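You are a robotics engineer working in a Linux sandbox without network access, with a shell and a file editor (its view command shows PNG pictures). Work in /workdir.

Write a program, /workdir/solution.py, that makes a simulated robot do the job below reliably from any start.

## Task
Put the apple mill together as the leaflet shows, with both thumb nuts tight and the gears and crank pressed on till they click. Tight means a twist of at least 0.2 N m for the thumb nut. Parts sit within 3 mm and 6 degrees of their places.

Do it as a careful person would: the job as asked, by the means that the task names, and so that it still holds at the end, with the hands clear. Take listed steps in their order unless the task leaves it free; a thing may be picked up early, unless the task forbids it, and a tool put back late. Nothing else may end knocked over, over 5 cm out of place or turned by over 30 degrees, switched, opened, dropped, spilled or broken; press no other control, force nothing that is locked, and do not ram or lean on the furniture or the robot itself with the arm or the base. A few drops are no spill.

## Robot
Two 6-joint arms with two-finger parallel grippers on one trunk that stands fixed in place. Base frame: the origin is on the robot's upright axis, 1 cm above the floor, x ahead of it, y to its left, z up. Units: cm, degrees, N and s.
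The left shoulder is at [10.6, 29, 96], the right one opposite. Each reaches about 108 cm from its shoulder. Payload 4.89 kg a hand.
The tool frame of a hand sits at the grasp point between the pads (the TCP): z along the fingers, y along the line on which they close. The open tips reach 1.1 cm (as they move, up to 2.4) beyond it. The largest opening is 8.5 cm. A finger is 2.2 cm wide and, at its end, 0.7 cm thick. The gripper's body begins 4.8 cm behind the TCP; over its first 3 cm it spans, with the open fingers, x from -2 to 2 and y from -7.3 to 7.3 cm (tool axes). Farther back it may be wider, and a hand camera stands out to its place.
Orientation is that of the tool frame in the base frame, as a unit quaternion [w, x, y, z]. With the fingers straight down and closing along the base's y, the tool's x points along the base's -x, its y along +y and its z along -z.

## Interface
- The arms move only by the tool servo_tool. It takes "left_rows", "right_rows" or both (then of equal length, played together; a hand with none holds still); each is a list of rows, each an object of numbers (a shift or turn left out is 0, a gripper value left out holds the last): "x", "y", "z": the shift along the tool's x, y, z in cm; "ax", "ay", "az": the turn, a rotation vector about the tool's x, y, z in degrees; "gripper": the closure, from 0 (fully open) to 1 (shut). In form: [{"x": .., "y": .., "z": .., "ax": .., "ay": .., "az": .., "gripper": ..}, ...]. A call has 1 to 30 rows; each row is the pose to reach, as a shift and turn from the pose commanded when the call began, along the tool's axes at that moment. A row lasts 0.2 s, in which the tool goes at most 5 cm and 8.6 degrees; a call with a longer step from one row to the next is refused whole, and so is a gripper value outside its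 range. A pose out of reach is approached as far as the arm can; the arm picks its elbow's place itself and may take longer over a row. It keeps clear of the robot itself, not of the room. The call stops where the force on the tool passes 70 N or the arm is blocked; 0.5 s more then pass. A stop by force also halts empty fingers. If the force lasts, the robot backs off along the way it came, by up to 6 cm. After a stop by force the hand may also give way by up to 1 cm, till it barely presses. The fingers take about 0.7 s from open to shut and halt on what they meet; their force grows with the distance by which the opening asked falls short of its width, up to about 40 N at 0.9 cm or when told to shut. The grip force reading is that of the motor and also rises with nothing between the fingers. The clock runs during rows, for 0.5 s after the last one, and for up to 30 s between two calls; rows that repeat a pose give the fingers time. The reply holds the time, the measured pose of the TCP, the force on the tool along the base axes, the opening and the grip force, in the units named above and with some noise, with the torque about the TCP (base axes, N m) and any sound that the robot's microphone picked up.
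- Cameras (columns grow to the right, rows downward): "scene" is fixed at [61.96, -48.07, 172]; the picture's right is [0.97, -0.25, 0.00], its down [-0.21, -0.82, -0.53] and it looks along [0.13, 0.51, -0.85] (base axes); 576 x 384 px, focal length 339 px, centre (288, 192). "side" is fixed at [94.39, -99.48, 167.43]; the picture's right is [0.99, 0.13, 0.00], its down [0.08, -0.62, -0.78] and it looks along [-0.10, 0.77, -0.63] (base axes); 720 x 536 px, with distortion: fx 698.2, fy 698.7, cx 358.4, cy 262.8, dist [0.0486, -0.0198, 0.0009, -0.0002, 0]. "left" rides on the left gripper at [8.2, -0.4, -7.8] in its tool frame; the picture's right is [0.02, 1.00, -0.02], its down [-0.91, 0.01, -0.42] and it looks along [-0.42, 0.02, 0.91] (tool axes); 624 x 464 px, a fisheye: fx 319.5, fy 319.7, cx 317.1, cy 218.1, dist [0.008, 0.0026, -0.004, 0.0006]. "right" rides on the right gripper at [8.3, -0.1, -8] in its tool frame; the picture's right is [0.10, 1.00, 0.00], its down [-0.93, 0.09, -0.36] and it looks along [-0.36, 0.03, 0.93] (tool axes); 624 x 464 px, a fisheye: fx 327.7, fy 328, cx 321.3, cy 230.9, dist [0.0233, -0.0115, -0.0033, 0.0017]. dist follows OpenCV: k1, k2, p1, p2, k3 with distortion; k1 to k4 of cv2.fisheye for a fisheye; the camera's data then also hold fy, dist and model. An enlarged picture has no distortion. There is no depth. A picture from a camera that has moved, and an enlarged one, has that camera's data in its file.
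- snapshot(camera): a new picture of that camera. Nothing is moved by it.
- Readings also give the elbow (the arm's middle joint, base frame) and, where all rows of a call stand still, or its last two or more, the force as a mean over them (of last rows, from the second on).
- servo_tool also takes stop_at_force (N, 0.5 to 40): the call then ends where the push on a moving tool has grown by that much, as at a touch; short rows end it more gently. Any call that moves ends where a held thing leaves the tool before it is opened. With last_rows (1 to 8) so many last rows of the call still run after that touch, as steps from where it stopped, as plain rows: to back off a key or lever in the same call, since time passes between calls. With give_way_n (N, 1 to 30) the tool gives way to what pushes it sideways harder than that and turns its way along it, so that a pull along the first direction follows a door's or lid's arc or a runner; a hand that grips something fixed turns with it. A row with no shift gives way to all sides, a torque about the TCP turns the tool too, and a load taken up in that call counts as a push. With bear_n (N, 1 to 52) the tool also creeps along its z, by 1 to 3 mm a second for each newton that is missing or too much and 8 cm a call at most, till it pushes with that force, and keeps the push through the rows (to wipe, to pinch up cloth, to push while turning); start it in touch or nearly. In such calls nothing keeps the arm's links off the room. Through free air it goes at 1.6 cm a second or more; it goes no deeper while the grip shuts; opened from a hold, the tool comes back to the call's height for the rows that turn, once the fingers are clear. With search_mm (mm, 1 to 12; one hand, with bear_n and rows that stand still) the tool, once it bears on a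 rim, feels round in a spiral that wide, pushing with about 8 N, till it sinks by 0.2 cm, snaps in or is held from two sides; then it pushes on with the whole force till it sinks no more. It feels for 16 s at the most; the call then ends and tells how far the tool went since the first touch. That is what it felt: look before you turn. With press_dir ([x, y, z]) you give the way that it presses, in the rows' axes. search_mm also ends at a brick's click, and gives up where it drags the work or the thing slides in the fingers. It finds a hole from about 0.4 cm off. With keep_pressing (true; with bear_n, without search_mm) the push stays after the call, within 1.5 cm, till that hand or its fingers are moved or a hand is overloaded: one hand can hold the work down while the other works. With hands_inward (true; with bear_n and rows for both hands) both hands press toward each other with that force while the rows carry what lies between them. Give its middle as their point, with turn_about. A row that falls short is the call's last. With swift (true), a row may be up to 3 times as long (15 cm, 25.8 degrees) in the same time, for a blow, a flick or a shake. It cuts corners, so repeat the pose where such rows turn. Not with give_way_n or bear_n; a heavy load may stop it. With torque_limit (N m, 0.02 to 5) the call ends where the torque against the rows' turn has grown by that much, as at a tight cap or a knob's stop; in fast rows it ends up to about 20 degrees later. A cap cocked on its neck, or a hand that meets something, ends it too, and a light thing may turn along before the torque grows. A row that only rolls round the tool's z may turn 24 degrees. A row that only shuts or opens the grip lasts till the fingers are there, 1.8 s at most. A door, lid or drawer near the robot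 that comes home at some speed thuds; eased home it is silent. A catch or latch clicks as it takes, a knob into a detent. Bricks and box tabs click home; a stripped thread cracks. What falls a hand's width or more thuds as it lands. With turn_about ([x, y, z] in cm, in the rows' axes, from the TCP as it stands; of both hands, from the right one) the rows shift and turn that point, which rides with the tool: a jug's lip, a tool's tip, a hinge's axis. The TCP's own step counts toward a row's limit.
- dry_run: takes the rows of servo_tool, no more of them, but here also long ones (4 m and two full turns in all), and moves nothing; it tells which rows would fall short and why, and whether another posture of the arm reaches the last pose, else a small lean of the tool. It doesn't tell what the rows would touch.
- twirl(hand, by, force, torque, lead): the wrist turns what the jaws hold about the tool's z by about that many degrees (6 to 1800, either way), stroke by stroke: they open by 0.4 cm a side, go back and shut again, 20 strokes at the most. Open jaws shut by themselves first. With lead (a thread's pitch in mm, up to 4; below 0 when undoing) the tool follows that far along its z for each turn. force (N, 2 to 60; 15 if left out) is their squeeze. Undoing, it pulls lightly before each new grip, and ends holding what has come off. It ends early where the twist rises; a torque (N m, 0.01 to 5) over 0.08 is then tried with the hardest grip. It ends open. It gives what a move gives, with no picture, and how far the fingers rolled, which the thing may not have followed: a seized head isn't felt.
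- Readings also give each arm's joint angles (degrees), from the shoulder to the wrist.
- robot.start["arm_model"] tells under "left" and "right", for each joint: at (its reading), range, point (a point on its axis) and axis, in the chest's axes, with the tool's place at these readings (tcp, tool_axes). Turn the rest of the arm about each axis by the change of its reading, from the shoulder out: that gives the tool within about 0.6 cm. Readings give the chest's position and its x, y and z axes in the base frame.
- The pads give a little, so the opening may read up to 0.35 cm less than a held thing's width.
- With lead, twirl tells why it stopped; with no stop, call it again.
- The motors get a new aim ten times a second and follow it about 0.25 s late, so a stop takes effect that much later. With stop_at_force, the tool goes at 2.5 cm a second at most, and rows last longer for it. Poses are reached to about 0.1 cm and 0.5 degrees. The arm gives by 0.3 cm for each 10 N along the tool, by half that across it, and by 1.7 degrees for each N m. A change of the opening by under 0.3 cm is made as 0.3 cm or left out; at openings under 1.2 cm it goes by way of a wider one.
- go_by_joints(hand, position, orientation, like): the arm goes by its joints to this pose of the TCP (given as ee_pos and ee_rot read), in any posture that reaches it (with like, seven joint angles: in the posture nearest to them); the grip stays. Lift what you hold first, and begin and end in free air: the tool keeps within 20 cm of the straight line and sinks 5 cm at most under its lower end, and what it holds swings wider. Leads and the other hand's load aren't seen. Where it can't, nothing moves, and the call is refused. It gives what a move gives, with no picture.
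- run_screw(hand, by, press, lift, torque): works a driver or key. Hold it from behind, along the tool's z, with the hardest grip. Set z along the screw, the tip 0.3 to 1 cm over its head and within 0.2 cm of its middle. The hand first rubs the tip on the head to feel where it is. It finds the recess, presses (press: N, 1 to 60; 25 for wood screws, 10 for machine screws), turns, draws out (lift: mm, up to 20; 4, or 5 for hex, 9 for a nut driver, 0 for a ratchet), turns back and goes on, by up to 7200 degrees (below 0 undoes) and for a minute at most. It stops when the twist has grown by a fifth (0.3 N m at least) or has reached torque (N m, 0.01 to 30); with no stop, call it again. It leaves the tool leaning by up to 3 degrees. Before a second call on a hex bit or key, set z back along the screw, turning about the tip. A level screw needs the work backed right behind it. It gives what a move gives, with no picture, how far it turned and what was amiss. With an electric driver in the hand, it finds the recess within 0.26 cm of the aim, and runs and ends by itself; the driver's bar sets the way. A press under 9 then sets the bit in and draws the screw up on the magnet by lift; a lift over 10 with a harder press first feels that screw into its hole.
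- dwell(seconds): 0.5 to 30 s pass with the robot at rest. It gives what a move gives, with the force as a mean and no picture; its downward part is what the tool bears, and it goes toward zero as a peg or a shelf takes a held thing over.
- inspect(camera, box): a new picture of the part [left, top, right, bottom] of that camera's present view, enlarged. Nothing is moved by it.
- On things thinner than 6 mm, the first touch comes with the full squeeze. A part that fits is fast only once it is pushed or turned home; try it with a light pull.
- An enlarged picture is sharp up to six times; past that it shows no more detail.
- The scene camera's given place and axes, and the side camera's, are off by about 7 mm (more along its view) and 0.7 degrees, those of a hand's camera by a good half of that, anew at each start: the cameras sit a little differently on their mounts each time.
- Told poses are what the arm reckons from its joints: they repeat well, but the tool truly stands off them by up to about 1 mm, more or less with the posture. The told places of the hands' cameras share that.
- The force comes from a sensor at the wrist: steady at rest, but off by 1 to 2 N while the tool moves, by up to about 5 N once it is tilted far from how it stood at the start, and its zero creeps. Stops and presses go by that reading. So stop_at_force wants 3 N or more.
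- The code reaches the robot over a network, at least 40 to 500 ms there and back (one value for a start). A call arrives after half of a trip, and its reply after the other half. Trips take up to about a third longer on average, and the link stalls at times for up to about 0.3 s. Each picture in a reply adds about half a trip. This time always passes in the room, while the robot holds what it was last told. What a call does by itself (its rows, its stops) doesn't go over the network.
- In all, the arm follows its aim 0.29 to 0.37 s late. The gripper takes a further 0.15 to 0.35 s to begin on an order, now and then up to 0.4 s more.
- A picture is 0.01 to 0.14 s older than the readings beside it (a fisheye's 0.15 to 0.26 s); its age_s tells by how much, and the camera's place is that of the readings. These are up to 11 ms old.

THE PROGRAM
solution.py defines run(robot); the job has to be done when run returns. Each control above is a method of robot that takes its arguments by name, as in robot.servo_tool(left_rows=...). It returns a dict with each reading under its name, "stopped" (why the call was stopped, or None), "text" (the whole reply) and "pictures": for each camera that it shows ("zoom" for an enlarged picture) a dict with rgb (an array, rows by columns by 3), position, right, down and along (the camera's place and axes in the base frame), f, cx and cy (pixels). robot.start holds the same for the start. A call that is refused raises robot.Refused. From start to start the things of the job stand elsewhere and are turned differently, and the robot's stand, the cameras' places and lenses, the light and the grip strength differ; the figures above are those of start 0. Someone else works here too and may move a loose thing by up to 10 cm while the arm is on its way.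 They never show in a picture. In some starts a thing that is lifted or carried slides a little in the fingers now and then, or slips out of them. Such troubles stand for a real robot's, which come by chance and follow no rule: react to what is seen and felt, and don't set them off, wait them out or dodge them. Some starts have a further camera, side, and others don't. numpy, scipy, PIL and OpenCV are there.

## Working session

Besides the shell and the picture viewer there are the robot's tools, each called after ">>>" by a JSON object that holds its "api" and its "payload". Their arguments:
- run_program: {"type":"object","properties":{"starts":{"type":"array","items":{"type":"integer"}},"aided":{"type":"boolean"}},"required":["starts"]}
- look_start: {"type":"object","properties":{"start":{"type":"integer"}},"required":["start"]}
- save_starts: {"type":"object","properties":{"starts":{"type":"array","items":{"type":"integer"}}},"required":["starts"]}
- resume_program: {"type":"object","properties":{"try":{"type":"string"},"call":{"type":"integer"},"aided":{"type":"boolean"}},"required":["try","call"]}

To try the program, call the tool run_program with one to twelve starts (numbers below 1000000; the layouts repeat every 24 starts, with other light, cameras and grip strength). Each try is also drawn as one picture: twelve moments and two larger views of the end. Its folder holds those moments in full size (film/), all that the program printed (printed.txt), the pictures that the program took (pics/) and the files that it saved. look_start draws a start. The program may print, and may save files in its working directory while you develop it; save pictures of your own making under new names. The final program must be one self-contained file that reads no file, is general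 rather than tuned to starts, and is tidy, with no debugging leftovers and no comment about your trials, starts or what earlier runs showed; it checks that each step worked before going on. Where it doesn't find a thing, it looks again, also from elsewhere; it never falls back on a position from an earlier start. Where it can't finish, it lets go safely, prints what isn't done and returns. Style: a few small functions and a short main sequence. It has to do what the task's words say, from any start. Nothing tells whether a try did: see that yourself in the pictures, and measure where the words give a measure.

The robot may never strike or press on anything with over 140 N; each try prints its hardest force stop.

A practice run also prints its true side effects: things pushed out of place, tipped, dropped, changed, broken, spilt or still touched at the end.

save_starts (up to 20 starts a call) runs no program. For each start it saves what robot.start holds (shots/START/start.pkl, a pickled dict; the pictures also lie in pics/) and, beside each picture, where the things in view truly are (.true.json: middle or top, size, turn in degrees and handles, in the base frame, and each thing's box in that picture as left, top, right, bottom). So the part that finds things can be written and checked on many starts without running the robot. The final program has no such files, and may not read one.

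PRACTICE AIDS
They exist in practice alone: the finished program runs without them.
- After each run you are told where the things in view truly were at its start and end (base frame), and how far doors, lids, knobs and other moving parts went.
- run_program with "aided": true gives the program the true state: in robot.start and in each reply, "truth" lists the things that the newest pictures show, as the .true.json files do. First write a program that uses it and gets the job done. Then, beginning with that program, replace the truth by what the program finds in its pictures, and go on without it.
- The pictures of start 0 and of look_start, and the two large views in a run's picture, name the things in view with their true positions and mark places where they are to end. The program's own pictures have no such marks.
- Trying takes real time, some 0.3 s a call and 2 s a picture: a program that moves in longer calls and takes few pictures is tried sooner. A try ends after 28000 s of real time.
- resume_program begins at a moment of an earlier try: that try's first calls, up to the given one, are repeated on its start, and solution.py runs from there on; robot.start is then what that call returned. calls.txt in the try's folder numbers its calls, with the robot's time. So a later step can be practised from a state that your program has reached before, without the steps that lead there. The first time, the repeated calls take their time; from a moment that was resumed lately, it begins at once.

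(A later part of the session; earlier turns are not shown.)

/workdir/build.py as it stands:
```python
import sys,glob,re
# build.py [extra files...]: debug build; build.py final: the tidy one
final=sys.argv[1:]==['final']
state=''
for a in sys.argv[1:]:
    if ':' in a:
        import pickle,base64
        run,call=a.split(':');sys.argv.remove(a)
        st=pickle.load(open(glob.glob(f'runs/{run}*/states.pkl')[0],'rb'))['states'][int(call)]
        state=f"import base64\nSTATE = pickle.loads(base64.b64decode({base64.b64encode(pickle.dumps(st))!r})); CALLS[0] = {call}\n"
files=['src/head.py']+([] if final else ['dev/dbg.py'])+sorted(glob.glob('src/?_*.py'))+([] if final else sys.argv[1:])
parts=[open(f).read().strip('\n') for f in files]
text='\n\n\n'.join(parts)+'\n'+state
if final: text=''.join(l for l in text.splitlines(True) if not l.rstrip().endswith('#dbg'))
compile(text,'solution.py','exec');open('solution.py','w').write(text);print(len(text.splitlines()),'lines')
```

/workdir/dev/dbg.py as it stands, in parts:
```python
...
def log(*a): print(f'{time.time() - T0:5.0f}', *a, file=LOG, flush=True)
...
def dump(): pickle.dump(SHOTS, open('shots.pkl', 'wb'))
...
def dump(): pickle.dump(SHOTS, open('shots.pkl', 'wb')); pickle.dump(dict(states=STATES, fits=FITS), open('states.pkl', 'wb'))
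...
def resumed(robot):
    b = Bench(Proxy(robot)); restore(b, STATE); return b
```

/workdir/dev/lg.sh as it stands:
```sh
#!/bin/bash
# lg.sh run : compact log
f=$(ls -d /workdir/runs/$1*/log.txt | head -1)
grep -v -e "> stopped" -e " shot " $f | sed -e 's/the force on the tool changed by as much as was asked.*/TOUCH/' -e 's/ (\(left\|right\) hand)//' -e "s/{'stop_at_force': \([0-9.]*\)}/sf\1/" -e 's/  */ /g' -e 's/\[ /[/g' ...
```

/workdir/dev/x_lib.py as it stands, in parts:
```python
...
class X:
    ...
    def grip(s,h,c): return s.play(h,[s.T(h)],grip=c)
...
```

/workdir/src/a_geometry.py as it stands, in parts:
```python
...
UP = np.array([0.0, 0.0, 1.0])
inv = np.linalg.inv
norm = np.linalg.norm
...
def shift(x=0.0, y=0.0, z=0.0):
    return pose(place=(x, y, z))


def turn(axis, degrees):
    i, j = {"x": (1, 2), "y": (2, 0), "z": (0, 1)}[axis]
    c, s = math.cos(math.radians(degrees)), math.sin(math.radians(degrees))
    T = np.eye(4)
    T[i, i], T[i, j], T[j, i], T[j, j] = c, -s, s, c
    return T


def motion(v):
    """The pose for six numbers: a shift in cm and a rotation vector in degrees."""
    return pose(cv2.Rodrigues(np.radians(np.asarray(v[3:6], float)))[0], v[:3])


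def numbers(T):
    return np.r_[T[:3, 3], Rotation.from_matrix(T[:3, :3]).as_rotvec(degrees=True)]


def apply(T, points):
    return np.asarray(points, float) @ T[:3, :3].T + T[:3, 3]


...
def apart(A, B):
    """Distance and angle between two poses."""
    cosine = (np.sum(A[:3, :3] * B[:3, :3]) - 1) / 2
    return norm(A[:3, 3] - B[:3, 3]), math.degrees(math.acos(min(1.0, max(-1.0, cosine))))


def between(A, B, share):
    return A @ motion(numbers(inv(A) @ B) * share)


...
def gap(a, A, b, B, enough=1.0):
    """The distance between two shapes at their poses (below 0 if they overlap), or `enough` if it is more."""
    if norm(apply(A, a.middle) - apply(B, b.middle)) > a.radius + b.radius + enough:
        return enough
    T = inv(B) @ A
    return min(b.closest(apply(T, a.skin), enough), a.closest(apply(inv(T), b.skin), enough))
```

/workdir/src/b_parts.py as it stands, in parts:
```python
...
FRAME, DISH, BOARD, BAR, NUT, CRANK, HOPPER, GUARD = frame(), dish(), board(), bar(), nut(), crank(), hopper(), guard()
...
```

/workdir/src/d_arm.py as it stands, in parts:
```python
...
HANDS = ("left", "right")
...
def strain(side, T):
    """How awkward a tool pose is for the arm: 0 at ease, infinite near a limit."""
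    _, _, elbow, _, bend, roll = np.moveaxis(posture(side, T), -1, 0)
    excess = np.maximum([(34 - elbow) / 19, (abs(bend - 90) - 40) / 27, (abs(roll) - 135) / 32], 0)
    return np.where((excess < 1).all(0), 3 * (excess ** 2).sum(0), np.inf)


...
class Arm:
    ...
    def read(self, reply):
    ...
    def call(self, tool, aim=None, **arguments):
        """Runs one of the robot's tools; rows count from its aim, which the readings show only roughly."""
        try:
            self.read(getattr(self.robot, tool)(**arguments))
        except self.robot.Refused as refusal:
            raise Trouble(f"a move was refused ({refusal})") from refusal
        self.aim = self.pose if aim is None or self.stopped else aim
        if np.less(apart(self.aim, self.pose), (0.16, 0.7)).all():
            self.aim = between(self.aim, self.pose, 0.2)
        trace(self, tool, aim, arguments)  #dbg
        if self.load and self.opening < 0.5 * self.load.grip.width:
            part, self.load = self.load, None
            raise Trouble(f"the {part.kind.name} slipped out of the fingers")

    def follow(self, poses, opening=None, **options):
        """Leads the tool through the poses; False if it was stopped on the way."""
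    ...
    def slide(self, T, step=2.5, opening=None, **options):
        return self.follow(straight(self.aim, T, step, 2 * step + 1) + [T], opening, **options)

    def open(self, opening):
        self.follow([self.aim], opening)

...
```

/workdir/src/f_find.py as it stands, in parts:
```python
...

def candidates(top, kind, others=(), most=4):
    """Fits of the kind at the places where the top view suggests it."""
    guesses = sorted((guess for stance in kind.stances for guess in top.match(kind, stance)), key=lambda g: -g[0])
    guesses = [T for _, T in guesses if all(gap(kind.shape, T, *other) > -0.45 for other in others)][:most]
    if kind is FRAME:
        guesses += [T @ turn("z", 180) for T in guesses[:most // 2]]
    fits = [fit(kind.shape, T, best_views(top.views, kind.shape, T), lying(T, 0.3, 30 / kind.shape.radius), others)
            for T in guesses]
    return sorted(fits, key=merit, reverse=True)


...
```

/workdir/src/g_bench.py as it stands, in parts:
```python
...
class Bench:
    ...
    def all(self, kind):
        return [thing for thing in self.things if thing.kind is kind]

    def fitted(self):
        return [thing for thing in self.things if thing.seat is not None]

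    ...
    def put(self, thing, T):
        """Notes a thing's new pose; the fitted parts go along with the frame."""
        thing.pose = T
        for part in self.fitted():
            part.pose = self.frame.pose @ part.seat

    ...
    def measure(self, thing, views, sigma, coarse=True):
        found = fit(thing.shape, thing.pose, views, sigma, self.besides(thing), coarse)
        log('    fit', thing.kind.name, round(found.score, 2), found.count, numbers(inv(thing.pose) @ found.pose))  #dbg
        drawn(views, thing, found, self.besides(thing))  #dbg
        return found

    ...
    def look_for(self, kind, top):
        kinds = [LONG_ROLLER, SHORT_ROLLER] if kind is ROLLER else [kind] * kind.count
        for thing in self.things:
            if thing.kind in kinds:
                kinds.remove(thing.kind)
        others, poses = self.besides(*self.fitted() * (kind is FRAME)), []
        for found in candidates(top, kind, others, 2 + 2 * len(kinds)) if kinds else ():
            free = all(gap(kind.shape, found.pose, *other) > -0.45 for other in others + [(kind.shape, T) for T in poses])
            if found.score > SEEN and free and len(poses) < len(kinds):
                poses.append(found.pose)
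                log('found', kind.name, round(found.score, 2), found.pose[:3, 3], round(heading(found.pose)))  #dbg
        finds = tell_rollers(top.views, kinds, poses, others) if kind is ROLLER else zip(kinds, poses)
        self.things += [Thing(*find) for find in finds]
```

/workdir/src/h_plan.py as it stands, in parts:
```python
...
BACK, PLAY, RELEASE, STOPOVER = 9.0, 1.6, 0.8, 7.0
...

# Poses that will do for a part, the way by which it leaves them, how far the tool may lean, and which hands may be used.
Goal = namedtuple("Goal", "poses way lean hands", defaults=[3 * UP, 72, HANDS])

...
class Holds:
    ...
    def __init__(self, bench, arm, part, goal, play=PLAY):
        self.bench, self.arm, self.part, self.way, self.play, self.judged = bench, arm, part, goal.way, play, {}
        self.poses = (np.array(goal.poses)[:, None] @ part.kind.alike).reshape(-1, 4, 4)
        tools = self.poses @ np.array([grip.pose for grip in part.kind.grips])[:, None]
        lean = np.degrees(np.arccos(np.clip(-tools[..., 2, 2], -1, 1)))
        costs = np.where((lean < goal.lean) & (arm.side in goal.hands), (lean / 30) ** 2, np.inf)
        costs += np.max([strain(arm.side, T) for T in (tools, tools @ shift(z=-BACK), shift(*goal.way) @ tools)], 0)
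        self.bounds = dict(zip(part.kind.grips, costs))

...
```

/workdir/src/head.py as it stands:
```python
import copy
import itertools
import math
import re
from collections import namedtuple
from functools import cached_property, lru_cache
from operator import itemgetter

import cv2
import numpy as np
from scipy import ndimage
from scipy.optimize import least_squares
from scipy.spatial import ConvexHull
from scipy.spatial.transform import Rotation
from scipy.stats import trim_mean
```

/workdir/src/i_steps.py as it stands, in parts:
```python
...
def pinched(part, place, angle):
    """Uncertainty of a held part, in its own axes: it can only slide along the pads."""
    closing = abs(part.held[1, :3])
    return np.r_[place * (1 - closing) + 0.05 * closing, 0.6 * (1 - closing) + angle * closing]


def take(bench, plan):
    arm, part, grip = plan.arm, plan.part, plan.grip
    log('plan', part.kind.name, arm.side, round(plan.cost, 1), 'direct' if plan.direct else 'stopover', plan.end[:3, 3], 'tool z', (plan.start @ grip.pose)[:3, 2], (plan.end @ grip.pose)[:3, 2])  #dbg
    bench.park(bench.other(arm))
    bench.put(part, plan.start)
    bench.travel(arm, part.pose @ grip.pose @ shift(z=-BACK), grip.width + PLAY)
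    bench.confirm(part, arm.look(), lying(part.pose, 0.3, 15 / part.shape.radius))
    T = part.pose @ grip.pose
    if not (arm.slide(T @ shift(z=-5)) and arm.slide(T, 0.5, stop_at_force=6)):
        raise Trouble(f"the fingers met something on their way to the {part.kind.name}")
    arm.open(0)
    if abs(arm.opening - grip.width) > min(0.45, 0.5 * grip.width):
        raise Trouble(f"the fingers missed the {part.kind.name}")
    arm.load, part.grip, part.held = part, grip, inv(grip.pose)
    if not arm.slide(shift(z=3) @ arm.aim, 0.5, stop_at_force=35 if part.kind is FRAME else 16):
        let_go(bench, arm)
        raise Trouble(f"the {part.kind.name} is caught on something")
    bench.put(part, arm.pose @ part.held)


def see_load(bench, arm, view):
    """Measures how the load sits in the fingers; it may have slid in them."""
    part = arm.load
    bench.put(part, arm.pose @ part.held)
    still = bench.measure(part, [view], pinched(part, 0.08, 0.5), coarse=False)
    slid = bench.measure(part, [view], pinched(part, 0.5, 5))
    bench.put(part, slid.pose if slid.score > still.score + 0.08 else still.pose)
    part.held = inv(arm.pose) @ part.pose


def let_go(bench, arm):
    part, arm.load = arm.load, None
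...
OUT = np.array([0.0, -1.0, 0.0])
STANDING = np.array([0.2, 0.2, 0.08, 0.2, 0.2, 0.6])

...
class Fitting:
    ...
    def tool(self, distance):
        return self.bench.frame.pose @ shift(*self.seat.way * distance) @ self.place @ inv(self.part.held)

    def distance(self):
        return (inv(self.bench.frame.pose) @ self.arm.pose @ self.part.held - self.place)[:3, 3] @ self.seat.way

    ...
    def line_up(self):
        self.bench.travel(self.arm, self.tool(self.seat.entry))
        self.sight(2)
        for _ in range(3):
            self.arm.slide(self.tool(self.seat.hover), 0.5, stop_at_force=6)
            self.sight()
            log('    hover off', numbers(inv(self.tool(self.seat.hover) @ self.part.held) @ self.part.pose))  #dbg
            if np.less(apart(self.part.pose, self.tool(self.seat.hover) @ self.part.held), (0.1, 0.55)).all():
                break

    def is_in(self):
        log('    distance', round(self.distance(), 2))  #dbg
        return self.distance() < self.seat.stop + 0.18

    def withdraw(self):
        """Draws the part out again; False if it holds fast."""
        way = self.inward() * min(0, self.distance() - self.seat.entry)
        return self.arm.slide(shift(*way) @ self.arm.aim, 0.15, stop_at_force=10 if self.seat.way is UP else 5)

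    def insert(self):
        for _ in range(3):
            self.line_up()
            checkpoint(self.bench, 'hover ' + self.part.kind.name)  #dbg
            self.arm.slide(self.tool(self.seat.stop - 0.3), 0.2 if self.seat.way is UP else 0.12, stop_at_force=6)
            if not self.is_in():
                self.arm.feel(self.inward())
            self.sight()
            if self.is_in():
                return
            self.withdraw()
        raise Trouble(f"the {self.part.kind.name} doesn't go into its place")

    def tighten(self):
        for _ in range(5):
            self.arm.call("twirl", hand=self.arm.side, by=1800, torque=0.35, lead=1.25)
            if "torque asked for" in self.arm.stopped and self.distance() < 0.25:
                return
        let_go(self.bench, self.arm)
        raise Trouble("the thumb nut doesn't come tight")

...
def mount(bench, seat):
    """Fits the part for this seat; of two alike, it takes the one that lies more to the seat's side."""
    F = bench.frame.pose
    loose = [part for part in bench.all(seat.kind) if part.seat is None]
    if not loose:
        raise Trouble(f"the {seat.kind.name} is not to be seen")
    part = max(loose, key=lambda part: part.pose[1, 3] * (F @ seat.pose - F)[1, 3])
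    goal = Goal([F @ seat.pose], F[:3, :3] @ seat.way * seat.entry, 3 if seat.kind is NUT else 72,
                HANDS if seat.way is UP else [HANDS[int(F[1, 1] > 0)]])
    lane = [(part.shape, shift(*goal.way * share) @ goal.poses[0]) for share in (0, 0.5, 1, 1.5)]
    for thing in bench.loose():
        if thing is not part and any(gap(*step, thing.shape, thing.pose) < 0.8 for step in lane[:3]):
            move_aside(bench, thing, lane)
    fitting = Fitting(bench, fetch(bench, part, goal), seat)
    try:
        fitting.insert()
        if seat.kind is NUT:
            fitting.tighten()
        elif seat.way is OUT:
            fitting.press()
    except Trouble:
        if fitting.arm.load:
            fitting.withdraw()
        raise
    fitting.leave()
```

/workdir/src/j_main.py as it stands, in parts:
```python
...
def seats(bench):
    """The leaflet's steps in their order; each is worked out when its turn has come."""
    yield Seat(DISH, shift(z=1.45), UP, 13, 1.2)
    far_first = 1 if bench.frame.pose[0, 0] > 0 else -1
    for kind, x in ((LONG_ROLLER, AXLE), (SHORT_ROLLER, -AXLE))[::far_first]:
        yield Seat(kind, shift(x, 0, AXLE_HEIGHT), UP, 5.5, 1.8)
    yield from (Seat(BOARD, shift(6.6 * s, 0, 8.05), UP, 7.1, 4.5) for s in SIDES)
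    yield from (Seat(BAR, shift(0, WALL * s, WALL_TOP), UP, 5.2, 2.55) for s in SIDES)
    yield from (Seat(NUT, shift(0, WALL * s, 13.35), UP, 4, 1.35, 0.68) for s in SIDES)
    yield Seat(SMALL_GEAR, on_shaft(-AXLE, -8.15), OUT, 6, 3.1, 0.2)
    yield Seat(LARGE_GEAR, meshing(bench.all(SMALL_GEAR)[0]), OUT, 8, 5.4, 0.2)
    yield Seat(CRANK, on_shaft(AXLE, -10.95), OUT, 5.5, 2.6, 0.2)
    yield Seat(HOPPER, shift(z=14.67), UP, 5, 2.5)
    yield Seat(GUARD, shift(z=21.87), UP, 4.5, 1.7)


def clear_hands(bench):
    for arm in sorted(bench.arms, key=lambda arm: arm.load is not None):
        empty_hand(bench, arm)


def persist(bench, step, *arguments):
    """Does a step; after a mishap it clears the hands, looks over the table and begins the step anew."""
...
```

View /tmp/m.png

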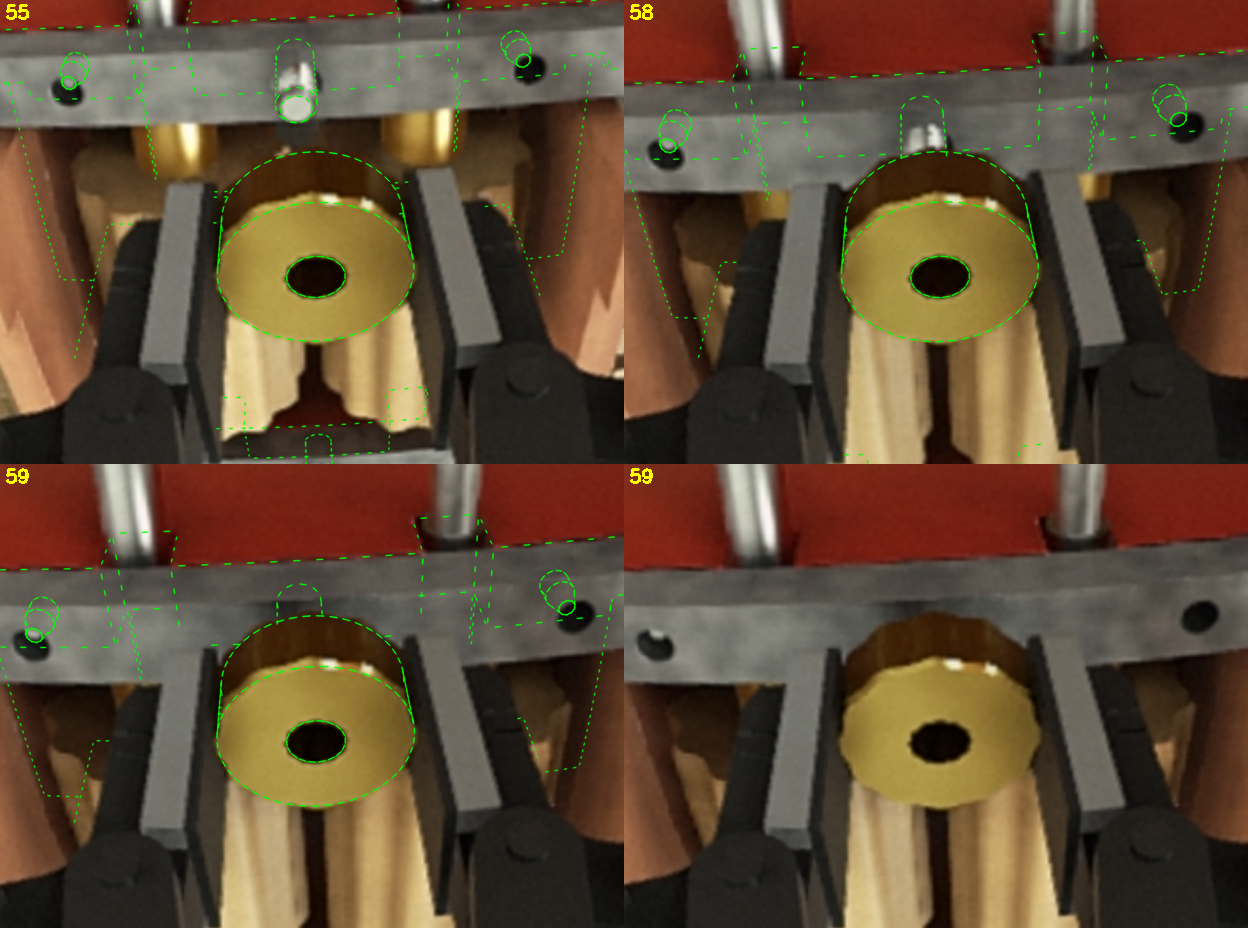

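```bash
cd /workdir && sed -n "47,140p" /tmp/l.txt | cut -c1-170
```

```text
 77 plan pulp dish left .0 direct [72.74 24.99 74.62] tool z [. 0 -1.] [0 0 -1.]
 88 #35 l 15 at [79.06 52.34 86.96] err [-.02 .03 -.03 -.12 .13 .14] F [.2 -.5 .6] w 1.83 
 90 fit pulp dish .63 314 [.07 -.1 -.06 .01 -.01 -.04]
 91 #37 l 3 at [79.23 52.32 82.87] err [-.08 -.03 . .01 .11 .1] F [.3 .1 .8] w 1.83 
 92 #38 l 11 sf6 at [79.21 52.38 77.9] err [-.05 .02 -.03 -.11 .12 .1] F [.6 -.2 .7] w 1.83 
 93 #39 l 1 at [79.2 52.38 77.9] err [-.03 .02 -.02 .03 .08 .08] F [-.8 .1 1.5] w .27 
 96 #40 l 7 sf16 at [79.2 52.43 80.9] err [-.02 .06 -.02 -.21 .08 .06] F [. .4 -1.7] w .27 
 101 #41 l 23 at [67.18 24. 92.33] err [-.03 .04 -.03 0 .13 -.12] F [.2 .6 -.8] w .27 
 102 fit pulp dish .47 246 [.03 -.08 -.05 -.94 0 -.04]
 102 fit pulp dish .48 249 [.02 -.11 -.08 -1.12 .1 -.02]
 102 fit frame .76 513 [.05 -.07 -.04 .06 .04 -.06]
 108 #43 l 25 sf6 at [67.21 24.02 80.54] err [.03 -.02 -.04 .29 -.1 -.14] F [-.1 .1 -.9] w .27 
 109 fit pulp dish .42 118 [.02 -.02 -.02 .02 .03 .14]
 109 fit pulp dish .39 118 [.01 .07 .15 .88 .02 .03]
 109 fit frame .74 239 [-.04 0 -.04 .05 .02 .08]
 109 hover off [.02 0 .05 -.05 .15 .11]
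 109 checkpoint 44 hover pulp dish
 111 #45 l 9 sf6 at [67.2 24.01 79.6] err [.03 .05 -.62 .18 .27 -.03] F [.7 -.1 .5] w .27 stopped in row 8: TOUCH
 111 distance .34
 123 #46 l 3 {'bear_n': 8, 'search_mm': 3, 'press_dir': [-.0207304842509976, .0026019783316478156, .9997817145414692]} at [67.31 24.18 79.32] err F [. .7 .4] w .27 stoppe
 123 > the left tool went since the first touch: [.09, .13, -.23]
 124 fit pulp dish .74 20 [0 . . .09 . .08]
 124 fit pulp dish .82 17 [0 -.01 .02 .91 . .01]
 124 fit frame .7 173 [.02 .01 .02 .02 .02 -.29]
 124 distance .02
 125 #48 l 1 at [67.25 24.15 79.33] err [.02 .06 -.01 0 0 0] F [.2 .3 .5] w 1.09 
 126 #49 l 5 at [67.23 24.07 88.33] err [.02 .08 -.01 0 0 0] F [.3 .1 -.5] w 1.09 
 127 fit frame .79 644 [-.12 -.03 .01 -.02 .03 -.11]
 127 fit pulp dish .6 305 [.09 .01 -.02 .38 -.37 -.22]
 127 seated pulp dish .6 [.09 .01 -.02 .38 -.37 -.22]
 127 checkpoint 50 done pulp dish
 128 plan short roller left .3 direct [75.64 25.62 84.59] tool z [. . -1.] [. 0 -1.]
 131 #51 l 16 at [82.93 10.1 87.04] err [.04 -.04 .08 -.34 -.07 .05] F [.3 .1 .6] w 6.86 
 132 fit short roller .58 244 [0 .07 .01 .01 0 .24]
 133 #53 l 3 at [82.99 10.16 83.1] err [.03 -.02 .03 -.34 -.06 .29] F [.2 .5 .4] w 6.86 
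 135 #54 l 11 sf6 at [83.01 10.14 78.1] err [.02 -.04 .03 -.36 .05 -.18] F [.1 .1 .4] w 6.86 
 137 #55 l 1 at [83.01 10.14 78.12] err [.02 -.03 . -.02 -.13 -.25] F [-.9 .3 2.3] w 5.19 
 139 #56 l 7 sf16 at [83.01 10.16 81.09] err [.01 -.01 .03 -.01 -.11 -.2] F [.4 .2 -3.6] w 5.19 
 144 #57 l 22 at [75.66 25.71 91.01] err [.07 .05 .06 .12 -.02 -.17] F [.1 -.1 -2.7] w 5.19 
 146 fit short roller .49 204 [-.06 .03 .01 .25 . -.05]
 146 fit short roller .48 207 [-.04 .05 .06 1.47 0 -.24]
 146 fit frame .8 534 [-.04 .11 .02 -.16 -.14 .04]
 148 #59 l 9 sf6 at [75.73 25.53 87.34] err [.02 .07 .03 -.02 -.42 -.08] F [.2 .2 -3.3] w 5.19 
 149 fit short roller .55 203 [0 .01 .02 .28 . -.03]
 149 fit short roller .54 206 [. .02 .03 1.05 0 -.03]
 149 fit frame .79 533 [.02 .02 0 0 -.05 -.02]
 149 hover off [-.05 .01 .01 .83 -.03 .05]
 151 #61 l 2 sf6 at [75.68 25.48 87.32] err [-.01 .02 .02 -.13 -.06 .] F [.4 .1 -3.2] w 5.19 
 151 fit short roller .54 204 [. .01 .01 .18 . -.01]
 151 fit short roller .55 207 [. .02 .01 .77 . 0]
 152 fit frame .78 535 [-.02 -.03 -.03 .01 .01 .]
 152 hover off [.01 .04 0 .29 .05 .03]
 152 checkpoint 62 hover short roller
 155 #63 l 12 sf6 at [75.73 25.54 85.61] err [.01 .05 -.4 -.06 -.88 .02] F [. .4 -1.2] w 5.19 stopped in row 12: TOUCH
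 155 distance .1
 156 fit short roller .52 205 [. .02 .01 .06 0 .1]
 156 fit short roller .52 206 [. .03 .01 .31 0 .08]
 156 fit frame .78 498 [.02 .02 .03 .01 .01 .]
 156 distance .09
 157 #65 l 1 at [75.73 25.53 85.61] err [-.01 0 . 0 . .] F [-.1 .1 .8] w 6.08 
 158 #66 l 5 at [75.72 25.51 94.61] err [-.05 -.02 . 0 . .] F [.2 .5 -.5] w 6.08 
 159 fit frame .74 802 [.04 -.03 -.01 -.04 -.05 -.02]
 159 fit short roller .52 243 [-.02 .02 -.04 .42 0 .54]
 159 seated short roller .52 [-.02 .02 -.04 .42 0 .54]
 159 checkpoint 67 done short roller
 160 plan long roller left 3.2 direct [69.97 24.48 84.59] tool z [.05 -.12 -.99] [.78 .14 -.61]
 164 #68 l 19 at [86.01 3.04 86.95] err [.01 -.02 .1 -.08 -.18 .09] F [.1 .4 .7] w 6.86 
 165 fit long roller .57 246 [.01 .03 -.03 .09 . -.46]
 166 #70 l 3 at [86.26 2.58 83.02] err [-.02 -.01 .03 -.1 .05 .1] F [.2 .3 .6] w 6.86 
 167 #71 l 11 sf6 at [86.52 2.01 78.1] err [-.02 .01 -.01 -.1 .05 .1] F [.3 .3 1.] w 6.86 
 169 #72 l 1 at [86.52 2.03 78.12] err [-.02 .03 -.03 -.08 .04 .08] F [.2 .7 .9] w 5.26 
 171 #73 l 7 sf16 at [86.5 1.97 81.04] err [.02 -.02 .06 -.07 .03 .06] F [.3 .1 -4.1] w 5.26 
 177 #74 l 27 at [69.15 24.29 90.65] err [-.04 -.08 -.04 -.13 .21 -.09] F [-.5 .1 -3.6] w 5.26 
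 179 fit long roller .6 185 [-.07 .08 -.06 -.09 0 .53]
 179 fit long roller .58 189 [-.02 .18 -.27 -.37 . .19]
 179 fit frame .73 455 [-.13 .04 .04 .06 0 .06]
 181 #76 l 9 sf6 at [69.25 24.41 87.] err [0 0 .02 -.19 .17 -.12] F [-.3 . -3.1] w 5.26 
 182 fit long roller .62 187 [. .01 0 .1 0 -.04]
 182 fit long roller .62 190 [. .02 0 .35 . -.05]
 182 fit frame .73 404 [-.01 .01 -.01 .05 0 -.03]
 182 hover off [.02 .03 .01 0 .19 .06]
 182 checkpoint 77 hover long roller
 185 #78 l 12 sf6 at [69.26 24.4 85.25] err [-.03 .28 -.19 -.28 -.13 -.1] F [-.7 .1 -2.1] w 5.26 stopped in row 12: TOUCH
 185 distance .05
 186 fit long roller .64 170 [0 .01 . .06 0 -.01]
 186 fit long roller .64 171 [0 .02 . .23 0 -.01]
 186 fit frame .69 386 [0 . .03 .01 .02 .03]
 186 distance .03
 188 #80 l 1 at [69.28 24.41 85.25] err [.01 .01 .02 -.18 .03 -.08] F [-.8 .2 .3] w 6.16 
 189 #81 l 5 at [62.19 23.13 90.69] err [-.04 -.03 -.01 .04 -.01 .02] F [.2 -.1 -.3] w 6.16 
 190 fit frame .69 836 [.02 -.01 0 -.04 .16 .04]
 190 fit long roller .68 230 [-.02 . .02 .42 -.07 .11]
 190 seated long roller .68 [-.02 . .02 .42 -.07 .11]
 190 checkpoint 82 done long roller
```

```bash
cd /workdir && python3 - <<'EOF'
import re
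def sub(f,a,b):
    s=open(f).read();assert s.count(a)==1,(f,a,s.count(a));open(f,'w').write(s.replace(a,b))
sub('src/d_arm.py','''        self.aim = self.pose if aim is None or self.stopped else aim
        if np.less(apart(self.aim, self.pose), (0.16, 0.7)).all():
            self.aim = between(self.aim, self.pose, 0.2)
''','''        lag = np.zeros(6) if aim is None or self.stopped else numbers(inv(self.pose) @ aim)
        give = np.repeat((0.04, 0.2), 3) * max(1, norm(self.force) - 2)
        self.aim = self.pose @ motion(np.clip(lag, -give, give))
''')
sub('src/i_steps.py','''    arm.load, part.grip, part.held = part, grip, inv(grip.pose)
''','''    along_pads = motion(numbers(inv(arm.pose) @ T) * (1, 0, 1, 0, 1, 0))
    arm.load, part.grip, part.held = part, grip, along_pads @ inv(grip.pose)
''')
sub('src/i_steps.py','''    still = bench.measure(part, [view], pinched(part, 0.08, 0.5), coarse=False)
    slid = bench.measure(part, [view], pinched(part, 0.5, 5))
    bench.put(part, slid.pose if slid.score > still.score + 0.08 else still.pose)
    part.held = inv(arm.pose) @ part.pose
''','''    still = bench.measure(part, [view], pinched(part, 0.08, 0.5), coarse=False)
    slid = bench.measure(part, [view], pinched(part, 0.5, 5))
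    if slid.score > still.score + 0.15 and slid.count > 40:
        log('    SLID')  #dbg
        bench.put(part, slid.pose)
        part.held = inv(arm.pose) @ part.pose
''')
sub('src/i_steps.py','''stop_at_force=10 if self.seat.way is UP else 5)''','''stop_at_force=4 if self.seat.stop else 10)''')
sub('src/i_steps.py','''            if self.is_in():
                return
''','''            if self.is_in() and (self.part.kind is not NUT or self.start_thread()):
                return
''')
sub('src/i_steps.py','''    def tighten(self):
        for _ in range(5):
''','''    def start_thread(self):
        """Turns the nut on without letting go of it, and tries it with a light pull."""
        nut, held = shift(z=-0.12) @ self.arm.pose @ self.part.held, self.part.held
        self.arm.follow([nut @ turn("z", -angle) @ inv(held) for angle in range(0, FIRST_TURN + 1, 8)])
        self.arm.slide(self.arm.pose)
        return not self.withdraw() and self.is_in()

    def tighten(self):
        self.place = self.place @ turn("z", -FIRST_TURN)
        height, self.part.held = self.distance(), inv(self.part.grip.pose)
        self.arm.open(self.part.grip.width + RELEASE)
        self.arm.slide(self.tool(height), 0.2)
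        for _ in range(5):
''')
sub('src/i_steps.py','''STANDING = np.array''','''FIRST_TURN = 120
STANDING = np.array''')
sub('src/i_steps.py','''    goal = Goal([F @ seat.pose], F[:3, :3] @ seat.way * seat.entry, 3 if seat.kind is NUT else 72,
                HANDS if seat.way is UP else [HANDS[int(F[1, 1] > 0)]])
''','''    goal = Goal([F @ seat.pose], F[:3, :3] @ seat.way * seat.entry, HANDS if seat.way is UP else [HANDS[int(F[1, 1] > 0)]],
                FIRST_TURN * (seat.kind is NUT))
''')
sub('src/h_plan.py','''# Poses that will do for a part, the way by which it leaves them, how far the tool may lean, and which hands may be used.
Goal = namedtuple("Goal", "poses way lean hands", defaults=[3 * UP, 72, HANDS])''','''# Poses that will do for a part, the way by which it leaves them, the hands that may be used, and how far it is turned on there.
Goal = namedtuple("Goal", "poses way hands twist", defaults=[3 * UP, HANDS, 0])''')
sub('src/h_plan.py','''        costs = np.where((lean < goal.lean) & (arm.side in goal.hands), (lean / 30) ** 2, np.inf)
        costs += np.max([strain(arm.side, T) for T in (tools, tools @ shift(z=-BACK), shift(*goal.way) @ tools)], 0)
''','''        costs = np.where((lean < (3 if goal.twist else 72)) & (arm.side in goal.hands), (lean / 30) ** 2, np.inf)
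        onward = [tools @ turn("z", angle) for angle in range(0, goal.twist + 1, 20)]
        costs += np.max([strain(arm.side, T) for T in (tools @ shift(z=-BACK), shift(*goal.way) @ tools, *onward)], 0)
''')
sub('src/f_find.py','''def candidates(top''','''def is_free(shape, T, others):
    """Whether none of the other things is in that place already."""
    return all(gap(shape, T, other, P) > -0.45 and norm(apply(T, shape.middle) - apply(P, other.middle)) > 1.5
               for other, P in others)


def candidates(top''')
sub('src/f_find.py','''if all(gap(kind.shape, T, *other) > -0.45 for other in others)][:most]''','''if is_free(kind.shape, T, others)][:most]''')
sub('src/g_bench.py','''            free = all(gap(kind.shape, found.pose, *other) > -0.45 for other in others + [(kind.shape, T) for T in poses])
''','''            free = is_free(kind.shape, found.pose, others + [(kind.shape, T) for T in poses])
''')
EOF
cat > dev/sub.py <<'EOF'
def sub(f,a,b):
    f='/workdir/src/'+[x for x in __import__('os').listdir('/workdir/src') if x.startswith(f+'_')][0] if len(f)==1 else f
    s=open(f).read();assert s.count(a)==1,(f,a,s.count(a));open(f,'w').write(s.replace(a,b))
EOF
cat > dev/resume.py <<'EOF'
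import traceback
def run(robot):
    try:
        b = resumed(robot)
        print(all(persist(b, mount, seat) for seat in itertools.islice(seats(b), len(b.fitted()), None)))
        clear_hands(b)
    except Exception: log(traceback.format_exc()); print(traceback.format_exc()[-600:])
    dump()
EOF
grep checkpoint /tmp/l.txt | tail -7; python3 build.py dev/resume.py 017:147
```

```text
 321 checkpoint 142 hover bearing bar
 333 checkpoint 147 done bearing bar
 365 checkpoint 163 hover thumb nut
 456 checkpoint 198 survey
 525 checkpoint 228 survey
 590 checkpoint 258 survey
 658 checkpoint 288 survey
1669 lines
```

>>> {"api": "resume_program", "payload": {"try": "017_start3", "call": 147, "aided": true}}

```text
start 3: the program ran to its end; ended at 872 s after 182 calls; force stops 0; side effects: none; picture: runs/018_start3/film.png
truly, at the start (base frame, cm): mill frame middle [72.5, 26.3, 80.3], turned -170.0 degrees; pulp dish middle [78.3, 46.9, 75.4], turned 82.0 degrees; long roller middle [85.0, 1.3, 77.1], turned -67.0 degrees; short roller middle [82.5, 10.0, 77.1], turned -67.0 degrees; scraper board middle [52.9, 46.8, 77.5], turned -61.0 degrees; bearing bar middle [80.7, -7.3, 73.7], turned 11.0 degrees; scraper board middle [60.4, 56.5, 77.5], turned -89.0 degrees; bearing bar middle [85.3, -13.2, 73.7], turned 17.0 degrees; hopper middle [75.7, 65.7, 77.4], turned 174.0 degrees; finger guard middle [57.8, 75.5, 74.2], turned 121.0 degrees; large gear middle [78.8, -25.5, 74.5], turned -175.0 degrees; small gear middle [64.4, 4.7, 74.5], turned 107.0 degrees; crank middle [66.3, -18.0, 74.3], turned 144.0 degrees; thumb nut middle [56.0, 23.1, 74.1], turned 127.0 degrees; thumb nut middle [60.5, -11.7, 74.1], turned 161.0 degrees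; roller rest middle [84.8, 6.0, 75.2], turned -67.0 degrees
truly, at the end (base frame, cm): mill frame middle [72.4, 26.5, 80.3], turned -169.0 degrees; pulp dish middle [72.6, 25.2, 76.8], turned -169.0 degrees; long roller middle [69.4, 26.3, 84.6], turned -169.0 degrees; short roller middle [75.4, 26.3, 84.6], turned -169.0 degrees; scraper board middle [66.1, 24.0, 85.5], turned -169.0 degrees; bearing bar middle [71.3, 32.2, 85.9], turned 11.0 degrees; scraper board middle [79.1, 26.5, 85.5], turned -169.0 degrees; bearing bar middle [74.0, 18.3, 85.9], turned 11.0 degrees; hopper middle [75.7, 65.7, 77.4], turned 174.0 degrees; finger guard middle [57.8, 75.5, 74.2], turned 121.0 degrees; large gear middle [78.8, -25.5, 74.5], turned -175.0 degrees; small gear middle [64.4, 4.7, 74.5], turned 107.0 degrees; crank middle [66.3, -18.0, 74.3], turned 144.0 degrees; thumb nut middle [71.3, 32.2, 87.5], turned 112.0 degrees; thumb nut middle [60.5, -11.7, 74.1], turned 161.0 degrees
Mishap: the thumb nut doesn't come tight.
Mishap: the thumb nut is caught on something.
Mishap: the thumb nut is caught on something.
Mishap: the thumb nut is caught on something.
Mishap: the thumb nut is caught on something.
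False
```

```bash
cd /workdir && dev/lg.sh 018 200 > /tmp/l.txt; head -75 /tmp/l.txt
```

```text
 275 plan thumb nut left .6 direct [71.6 32.14 86.51] tool z [0 . -1.] [0 0 -1.]
 280 #151 r 30 at [45.04 -58.01 111.89] err [-.04 -.01 .11 -.11 -.34 -.23] F [-.4 1.5 -.3] w 2.5 
 281 #152 r 3 at [45.05 -58. 111.98] err [-.05 . .02 -.11 -.23 -.23] F [-.3 1.2 .] w 2.5 
 283 #153 l 17 at [56.01 22.98 85.2] err [.05 -.02 -.03 .12 -.11 .05] F [.5 .5 .7] w 4.37 
 285 fit thumb nut .78 104 [-.03 .04 -.01 . -.01 .34]
 286 #155 l 3 at [55.96 23.03 81.22] err [.06 0 -.06 .12 .01 .04] F [.6 -.2 .6] w 4.37 
 288 #156 l 12 sf6 at [56.01 23.01 76.16] err [.02 -.03 . .12 .01 .04] F [.6 .1 .8] w 4.37 
 290 #157 l 1 at [56.01 23.01 76.17] err [.02 -.03 -.01 .12 .01 .04] F [.4 -.3 .8] w 2.89 
 292 #158 l 7 sf16 at [56. 23.02 79.16] err [.03 -.02 . .11 .13 .04] F [.6 -.3 -1.8] w 2.89 
 295 #159 l 13 at [71.57 32.18 93.5] err [. .05 .04 .16 .18 -.01] F [.5 .2 -.8] w 2.89 
 296 fit thumb nut .69 104 [.07 .02 .01 -.08 .16 0]
 296 fit thumb nut .75 104 [.12 .02 -.08 -.06 1.18 0]
 296 fit frame .72 367 [.02 .07 -.04 .08 . .01]
 299 #161 l 7 sf6 at [71.58 32.05 90.83] err [.02 -.03 . .08 .17 -.01] F [.6 -.1 -.4] w 2.89 
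 300 fit thumb nut .67 104 [.07 .02 -.01 -.04 .22 0]
 300 fit thumb nut .75 103 [.14 .03 -.11 -.08 1.25 0]
 300 fit frame .77 321 [-.03 -.02 0 -.09 -.01 .01]
 300 hover off [-.07 . -.02 -.13 .29 .06]
 300 checkpoint 162 hover thumb nut
 302 #163 l 6 sf6 at [71.56 32.05 90.29] err [.06 0 -.42 .17 .18 .01] F [.3 .1 .7] w 2.89 stopped in row 5: TOUCH
 302 distance .8
 303 fit thumb nut .62 104 [.06 .02 -.01 -.03 .17 0]
 303 fit thumb nut .73 109 [.08 .02 -.08 -.01 1.73 0]
 303 fit frame .77 314 [. . -.02 .01 -.01 .]
 303 distance .81
 311 #165 l 16 at [71.59 32.09 90.25] err [.02 .04 -.09 -.36 .33 .07] F [.8 .1 2.5] w 2.89 
 313 #166 l 2 at [71.59 32.09 90.25] err [. . . 0 . 0] F [.8 -.1 .8] w 2.89 
 315 #167 l 23 sf4 at [71.59 32.09 90.25] err [-.01 -.01 3.22 . . .] F [. -.8 -.3] w 2.89 stopped in row 4: TOUCH
 315 distance .78
 317 #168 l 1 at [71.64 32.17 90.26] err [.08 .04 -.01 . . .] F [.5 -.2 .3] w 3.55 
 317 #169 l 2 at [71.64 32.06 90.25] err [-.03 .01 -.01 -.15 .14 .03] F [.3 .1 .3] w 3.55 
 393 #170 l twirl 0 {'hand': 'left', 'by': 1800, 'torque': .35, 'lead': 1.25} at [71.58 32.06 90.03] err F [.6 . .] w 4.37 
 393 > fingers rolled: 950.0
 393 > strokes: 6
 477 #171 l twirl 0 {'hand': 'left', 'by': 1800, 'torque': .35, 'lead': 1.25} at [71.58 32.06 89.82] err F [.5 -.2 .] w 4.37 
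 477 > fingers rolled: 900.0
 477 > strokes: 6
 522 #172 l twirl 0 {'hand': 'left', 'by': 1800, 'torque': .35, 'lead': 1.25} at [71.56 32.04 89.78] err F [.7 -.1 .] w 4.33 the twist at the wrist rose to the torque asked for
 522 > fingers rolled: 200.0
 522 > strokes: 4
 545 #173 l twirl 0 {'hand': 'left', 'by': 1800, 'torque': .35, 'lead': 1.25} at [71.59 32.03 89.78] err F [.4 .2 -.4] w 4.21 the twist at the wrist rose to the torque asked for
 545 > fingers rolled: .0
 545 > strokes: 2
 564 #174 l twirl 0 {'hand': 'left', 'by': 1800, 'torque': .35, 'lead': 1.25} at [71.62 32.03 89.76] err F [.4 .4 .] w 4.21 the twist at the wrist rose to the torque asked for
 564 > fingers rolled: .0
 564 > strokes: 2
 565 #175 l 1 at [71.62 32.03 89.76] err [. . . 0 0 .] F [.3 .5 .] w 4.21 
 566 #176 l 5 at [71.55 32. 98.76] err [.02 -.01 0 0 0 .] F [.5 .3 -.4] w 4.21 
 566 TROUBLE the thumb nut doesn't come tight
 569 #177 l 17 at [44.9 57.92 112.] err [.1 -.08 . -.23 .11 -.34] F [.8 .1 -.2] w 4.21 
 572 #178 r 18 at [79.91 -29.93 109.1] err [.08 -.12 -.04 -.03 .31 -.14] F [-2.5 1.1 .2] w 8.5 
 575 #180 r 12 at [78.14 -72. 109.12] err [.03 .14 -.12 -.12 -.05 -.34] F [-1.5 1.4 -.7] w 8.5 
 579 #182 r 16 at [66.07 -59.96 108.99] err [-.07 .02 .03 .04 -.11 -.03] F [-1.5 .8 .1] w 8.5 
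 584 #184 r 19 at [70.02 -43.96 108.95] err [-.01 -.05 .04 -.14 .24 .01] F [-1. 1. -.9] w 8.5 
 587 #186 r 9 at [80.04 -45.93 108.97] err [-.07 -.04 -.02 .23 .05 -.2] F [1.3 .2 -.2] w 8.5 
 590 #188 r 12 at [74.03 -5.98 108.96] err [-.04 -.02 .03 0 .21 -.02] F [-.2 -.6 1.2] w 8.5 
 594 #190 r 15 at [68.01 -19.98 109.03] err [-.01 .01 -.03 .01 .02 -.17] F [-.7 -.1 .4] w 8.5 
 598 #192 r 19 at [45.01 -57.97 111.96] err [-.01 .03 .04 0 -.11 -.23] F [-.7 .1 -.1] w 8.5 
 600 #193 l 17 at [79.97 29.96 108.94] err [. .02 .08 -.06 . -.09] F [.9 .9 1.3] w 8.5 
 603 #195 l 12 at [77.98 72.04 109.09] err [-.02 .02 -.1 -.07 -.14 -.09] F [.9 -.4 .4] w 8.5 
 607 #197 l 16 at [66.01 59.97 108.99] err [-.01 -.02 .02 .11 .1 -.02] F [1. 1. .8] w 8.5 
 611 #199 l 19 at [69.97 43.96 109.01] err [-.05 . 0 .12 -.02 -.09] F [.6 .7 -.5] w 8.5 
 614 #201 l 9 at [79.97 46.01 108.95] err [-.02 -.02 .05 -.23 -.11 .21] F [-.2 -.1 -1.6] w 8.5 
 616 #203 l 12 at [74.02 5.98 108.99] err [-.02 .02 . .12 -.03 -.07] F [.4 .5 -.8] w 8.5 
 620 #205 l 15 at [68.02 20.02 109.01] err [-.02 .02 . -.01 .04 .06] F [.1 -.5 -1.1] w 8.5 
 621 fit frame .71 1540 [.09 .05 .05 -.05 .05 -.16]
 621 fit hopper .76 1743 [-.01 .01 -.04 -.06 0 -.1]
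 622 fit finger guard .74 505 [-.04 -.05 -.03 -.03 -.02 .02]
 622 fit roller rest .71 1426 [.03 .04 .04 -.02 .02 -.09]
 622 fit crank .67 661 [-.01 -.02 -.02 -.16 -.02 -.01]
 622 fit large gear .52 1238 [.01 .01 -.01 . . .07]
 622 fit small gear .58 1009 [-.01 .01 .02 .01 .01 -.07]
 622 fit thumb nut .77 282 [-.01 .01 -.01 . . .]
 622 fit thumb nut .59 328 [-.08 -.02 -.09 . 0 0]
 622 fit apple crate .52 823 [-.05 -.04 -.11 .06 .07 .14]
```

```bash
cd /workdir && head -3 runs/018*/calls.txt; tail -2 runs/018*/calls.txt; python3 - <<'EOF'
exec(open('dev/sub.py').read())
sub('i','''        for _ in range(3):
            self.line_up()''','''        for attempt in range(3):
            self.line_up()''')
sub('i','''            if not self.is_in():
                self.arm.feel''','''            if attempt or not self.is_in():
                self.arm.feel''')
sub('i','''self.distance() < 0.25:''','''self.distance() < height - 0.3:''')
sub('j','''1.35, 0.68)''','''1.35, 0.78)''')
EOF
cat > dev/resume.py <<'EOF'
import traceback
def run(robot):
    try:
        b = resumed(robot)
        for seat in itertools.islice(seats(b), FROM or len(b.fitted()), None): mount(b, seat)
        clear_hands(b)
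    except Exception: log(traceback.format_exc()); print(traceback.format_exc()[-600:])
    dump()
EOF
echo "FROM = 9" > /tmp/from.py; python3 build.py dev/resume.py /tmp/from.py 017:147
```

```text
1 0.1 s snapshot
2 0.2 s snapshot
3 1.6 s servo_tool
328 866.2 s servo_tool
329 871.6 s servo_tool
1672 lines
```

>>> {"api": "resume_program", "payload": {"try": "017_start3", "call": 147, "aided": true}}

```text
start 3: the program ran to its end; ended at 580 s after 132 calls; force stops 0; side effects: none; picture: runs/019_start3/film.png
truly, at the start (base frame, cm): mill frame middle [72.5, 26.3, 80.3], turned -170.0 degrees; pulp dish middle [78.3, 46.9, 75.4], turned 82.0 degrees; long roller middle [85.0, 1.3, 77.1], turned -67.0 degrees; short roller middle [82.5, 10.0, 77.1], turned -67.0 degrees; scraper board middle [52.9, 46.8, 77.5], turned -61.0 degrees; bearing bar middle [80.7, -7.3, 73.7], turned 11.0 degrees; scraper board middle [60.4, 56.5, 77.5], turned -89.0 degrees; bearing bar middle [85.3, -13.2, 73.7], turned 17.0 degrees; hopper middle [75.7, 65.7, 77.4], turned 174.0 degrees; finger guard middle [57.8, 75.5, 74.2], turned 121.0 degrees; large gear middle [78.8, -25.5, 74.5], turned -175.0 degrees; small gear middle [64.4, 4.7, 74.5], turned 107.0 degrees; crank middle [66.3, -18.0, 74.3], turned 144.0 degrees; thumb nut middle [56.0, 23.1, 74.1], turned 127.0 degrees; thumb nut middle [60.5, -11.7, 74.1], turned 161.0 degrees; roller rest middle [84.8, 6.0, 75.2], turned -67.0 degrees
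truly, at the end (base frame, cm): mill frame middle [72.8, 25.6, 80.3], turned -169.0 degrees; pulp dish middle [72.9, 24.4, 76.8], turned -170.0 degrees; long roller middle [69.9, 25.4, 84.6], turned -170.0 degrees; short roller middle [75.7, 25.4, 84.6], turned -169.0 degrees; scraper board middle [66.5, 23.2, 85.5], turned -169.0 degrees; bearing bar middle [71.7, 31.4, 85.9], turned 11.0 degrees; scraper board middle [79.5, 25.6, 85.5], turned -169.0 degrees; bearing bar middle [74.3, 17.4, 85.9], turned 11.0 degrees; hopper middle [73.1, 24.4, 91.9], turned -169.0 degrees; finger guard middle [73.1, 24.4, 95.9], turned 11.0 degrees; large gear middle [68.4, 33.2, 84.6], turned 10.0 degrees; small gear middle [74.0, 34.3, 84.6], turned -169.0 degrees; crank middle [67.6, 37.5, 81.6], turned -170.0 degrees; thumb nut middle [56.0, 23.1, 74.1], turned 127.0 degrees; thumb nut middle [60.5, -11.7, 74.1], turned 161.0 degrees
```

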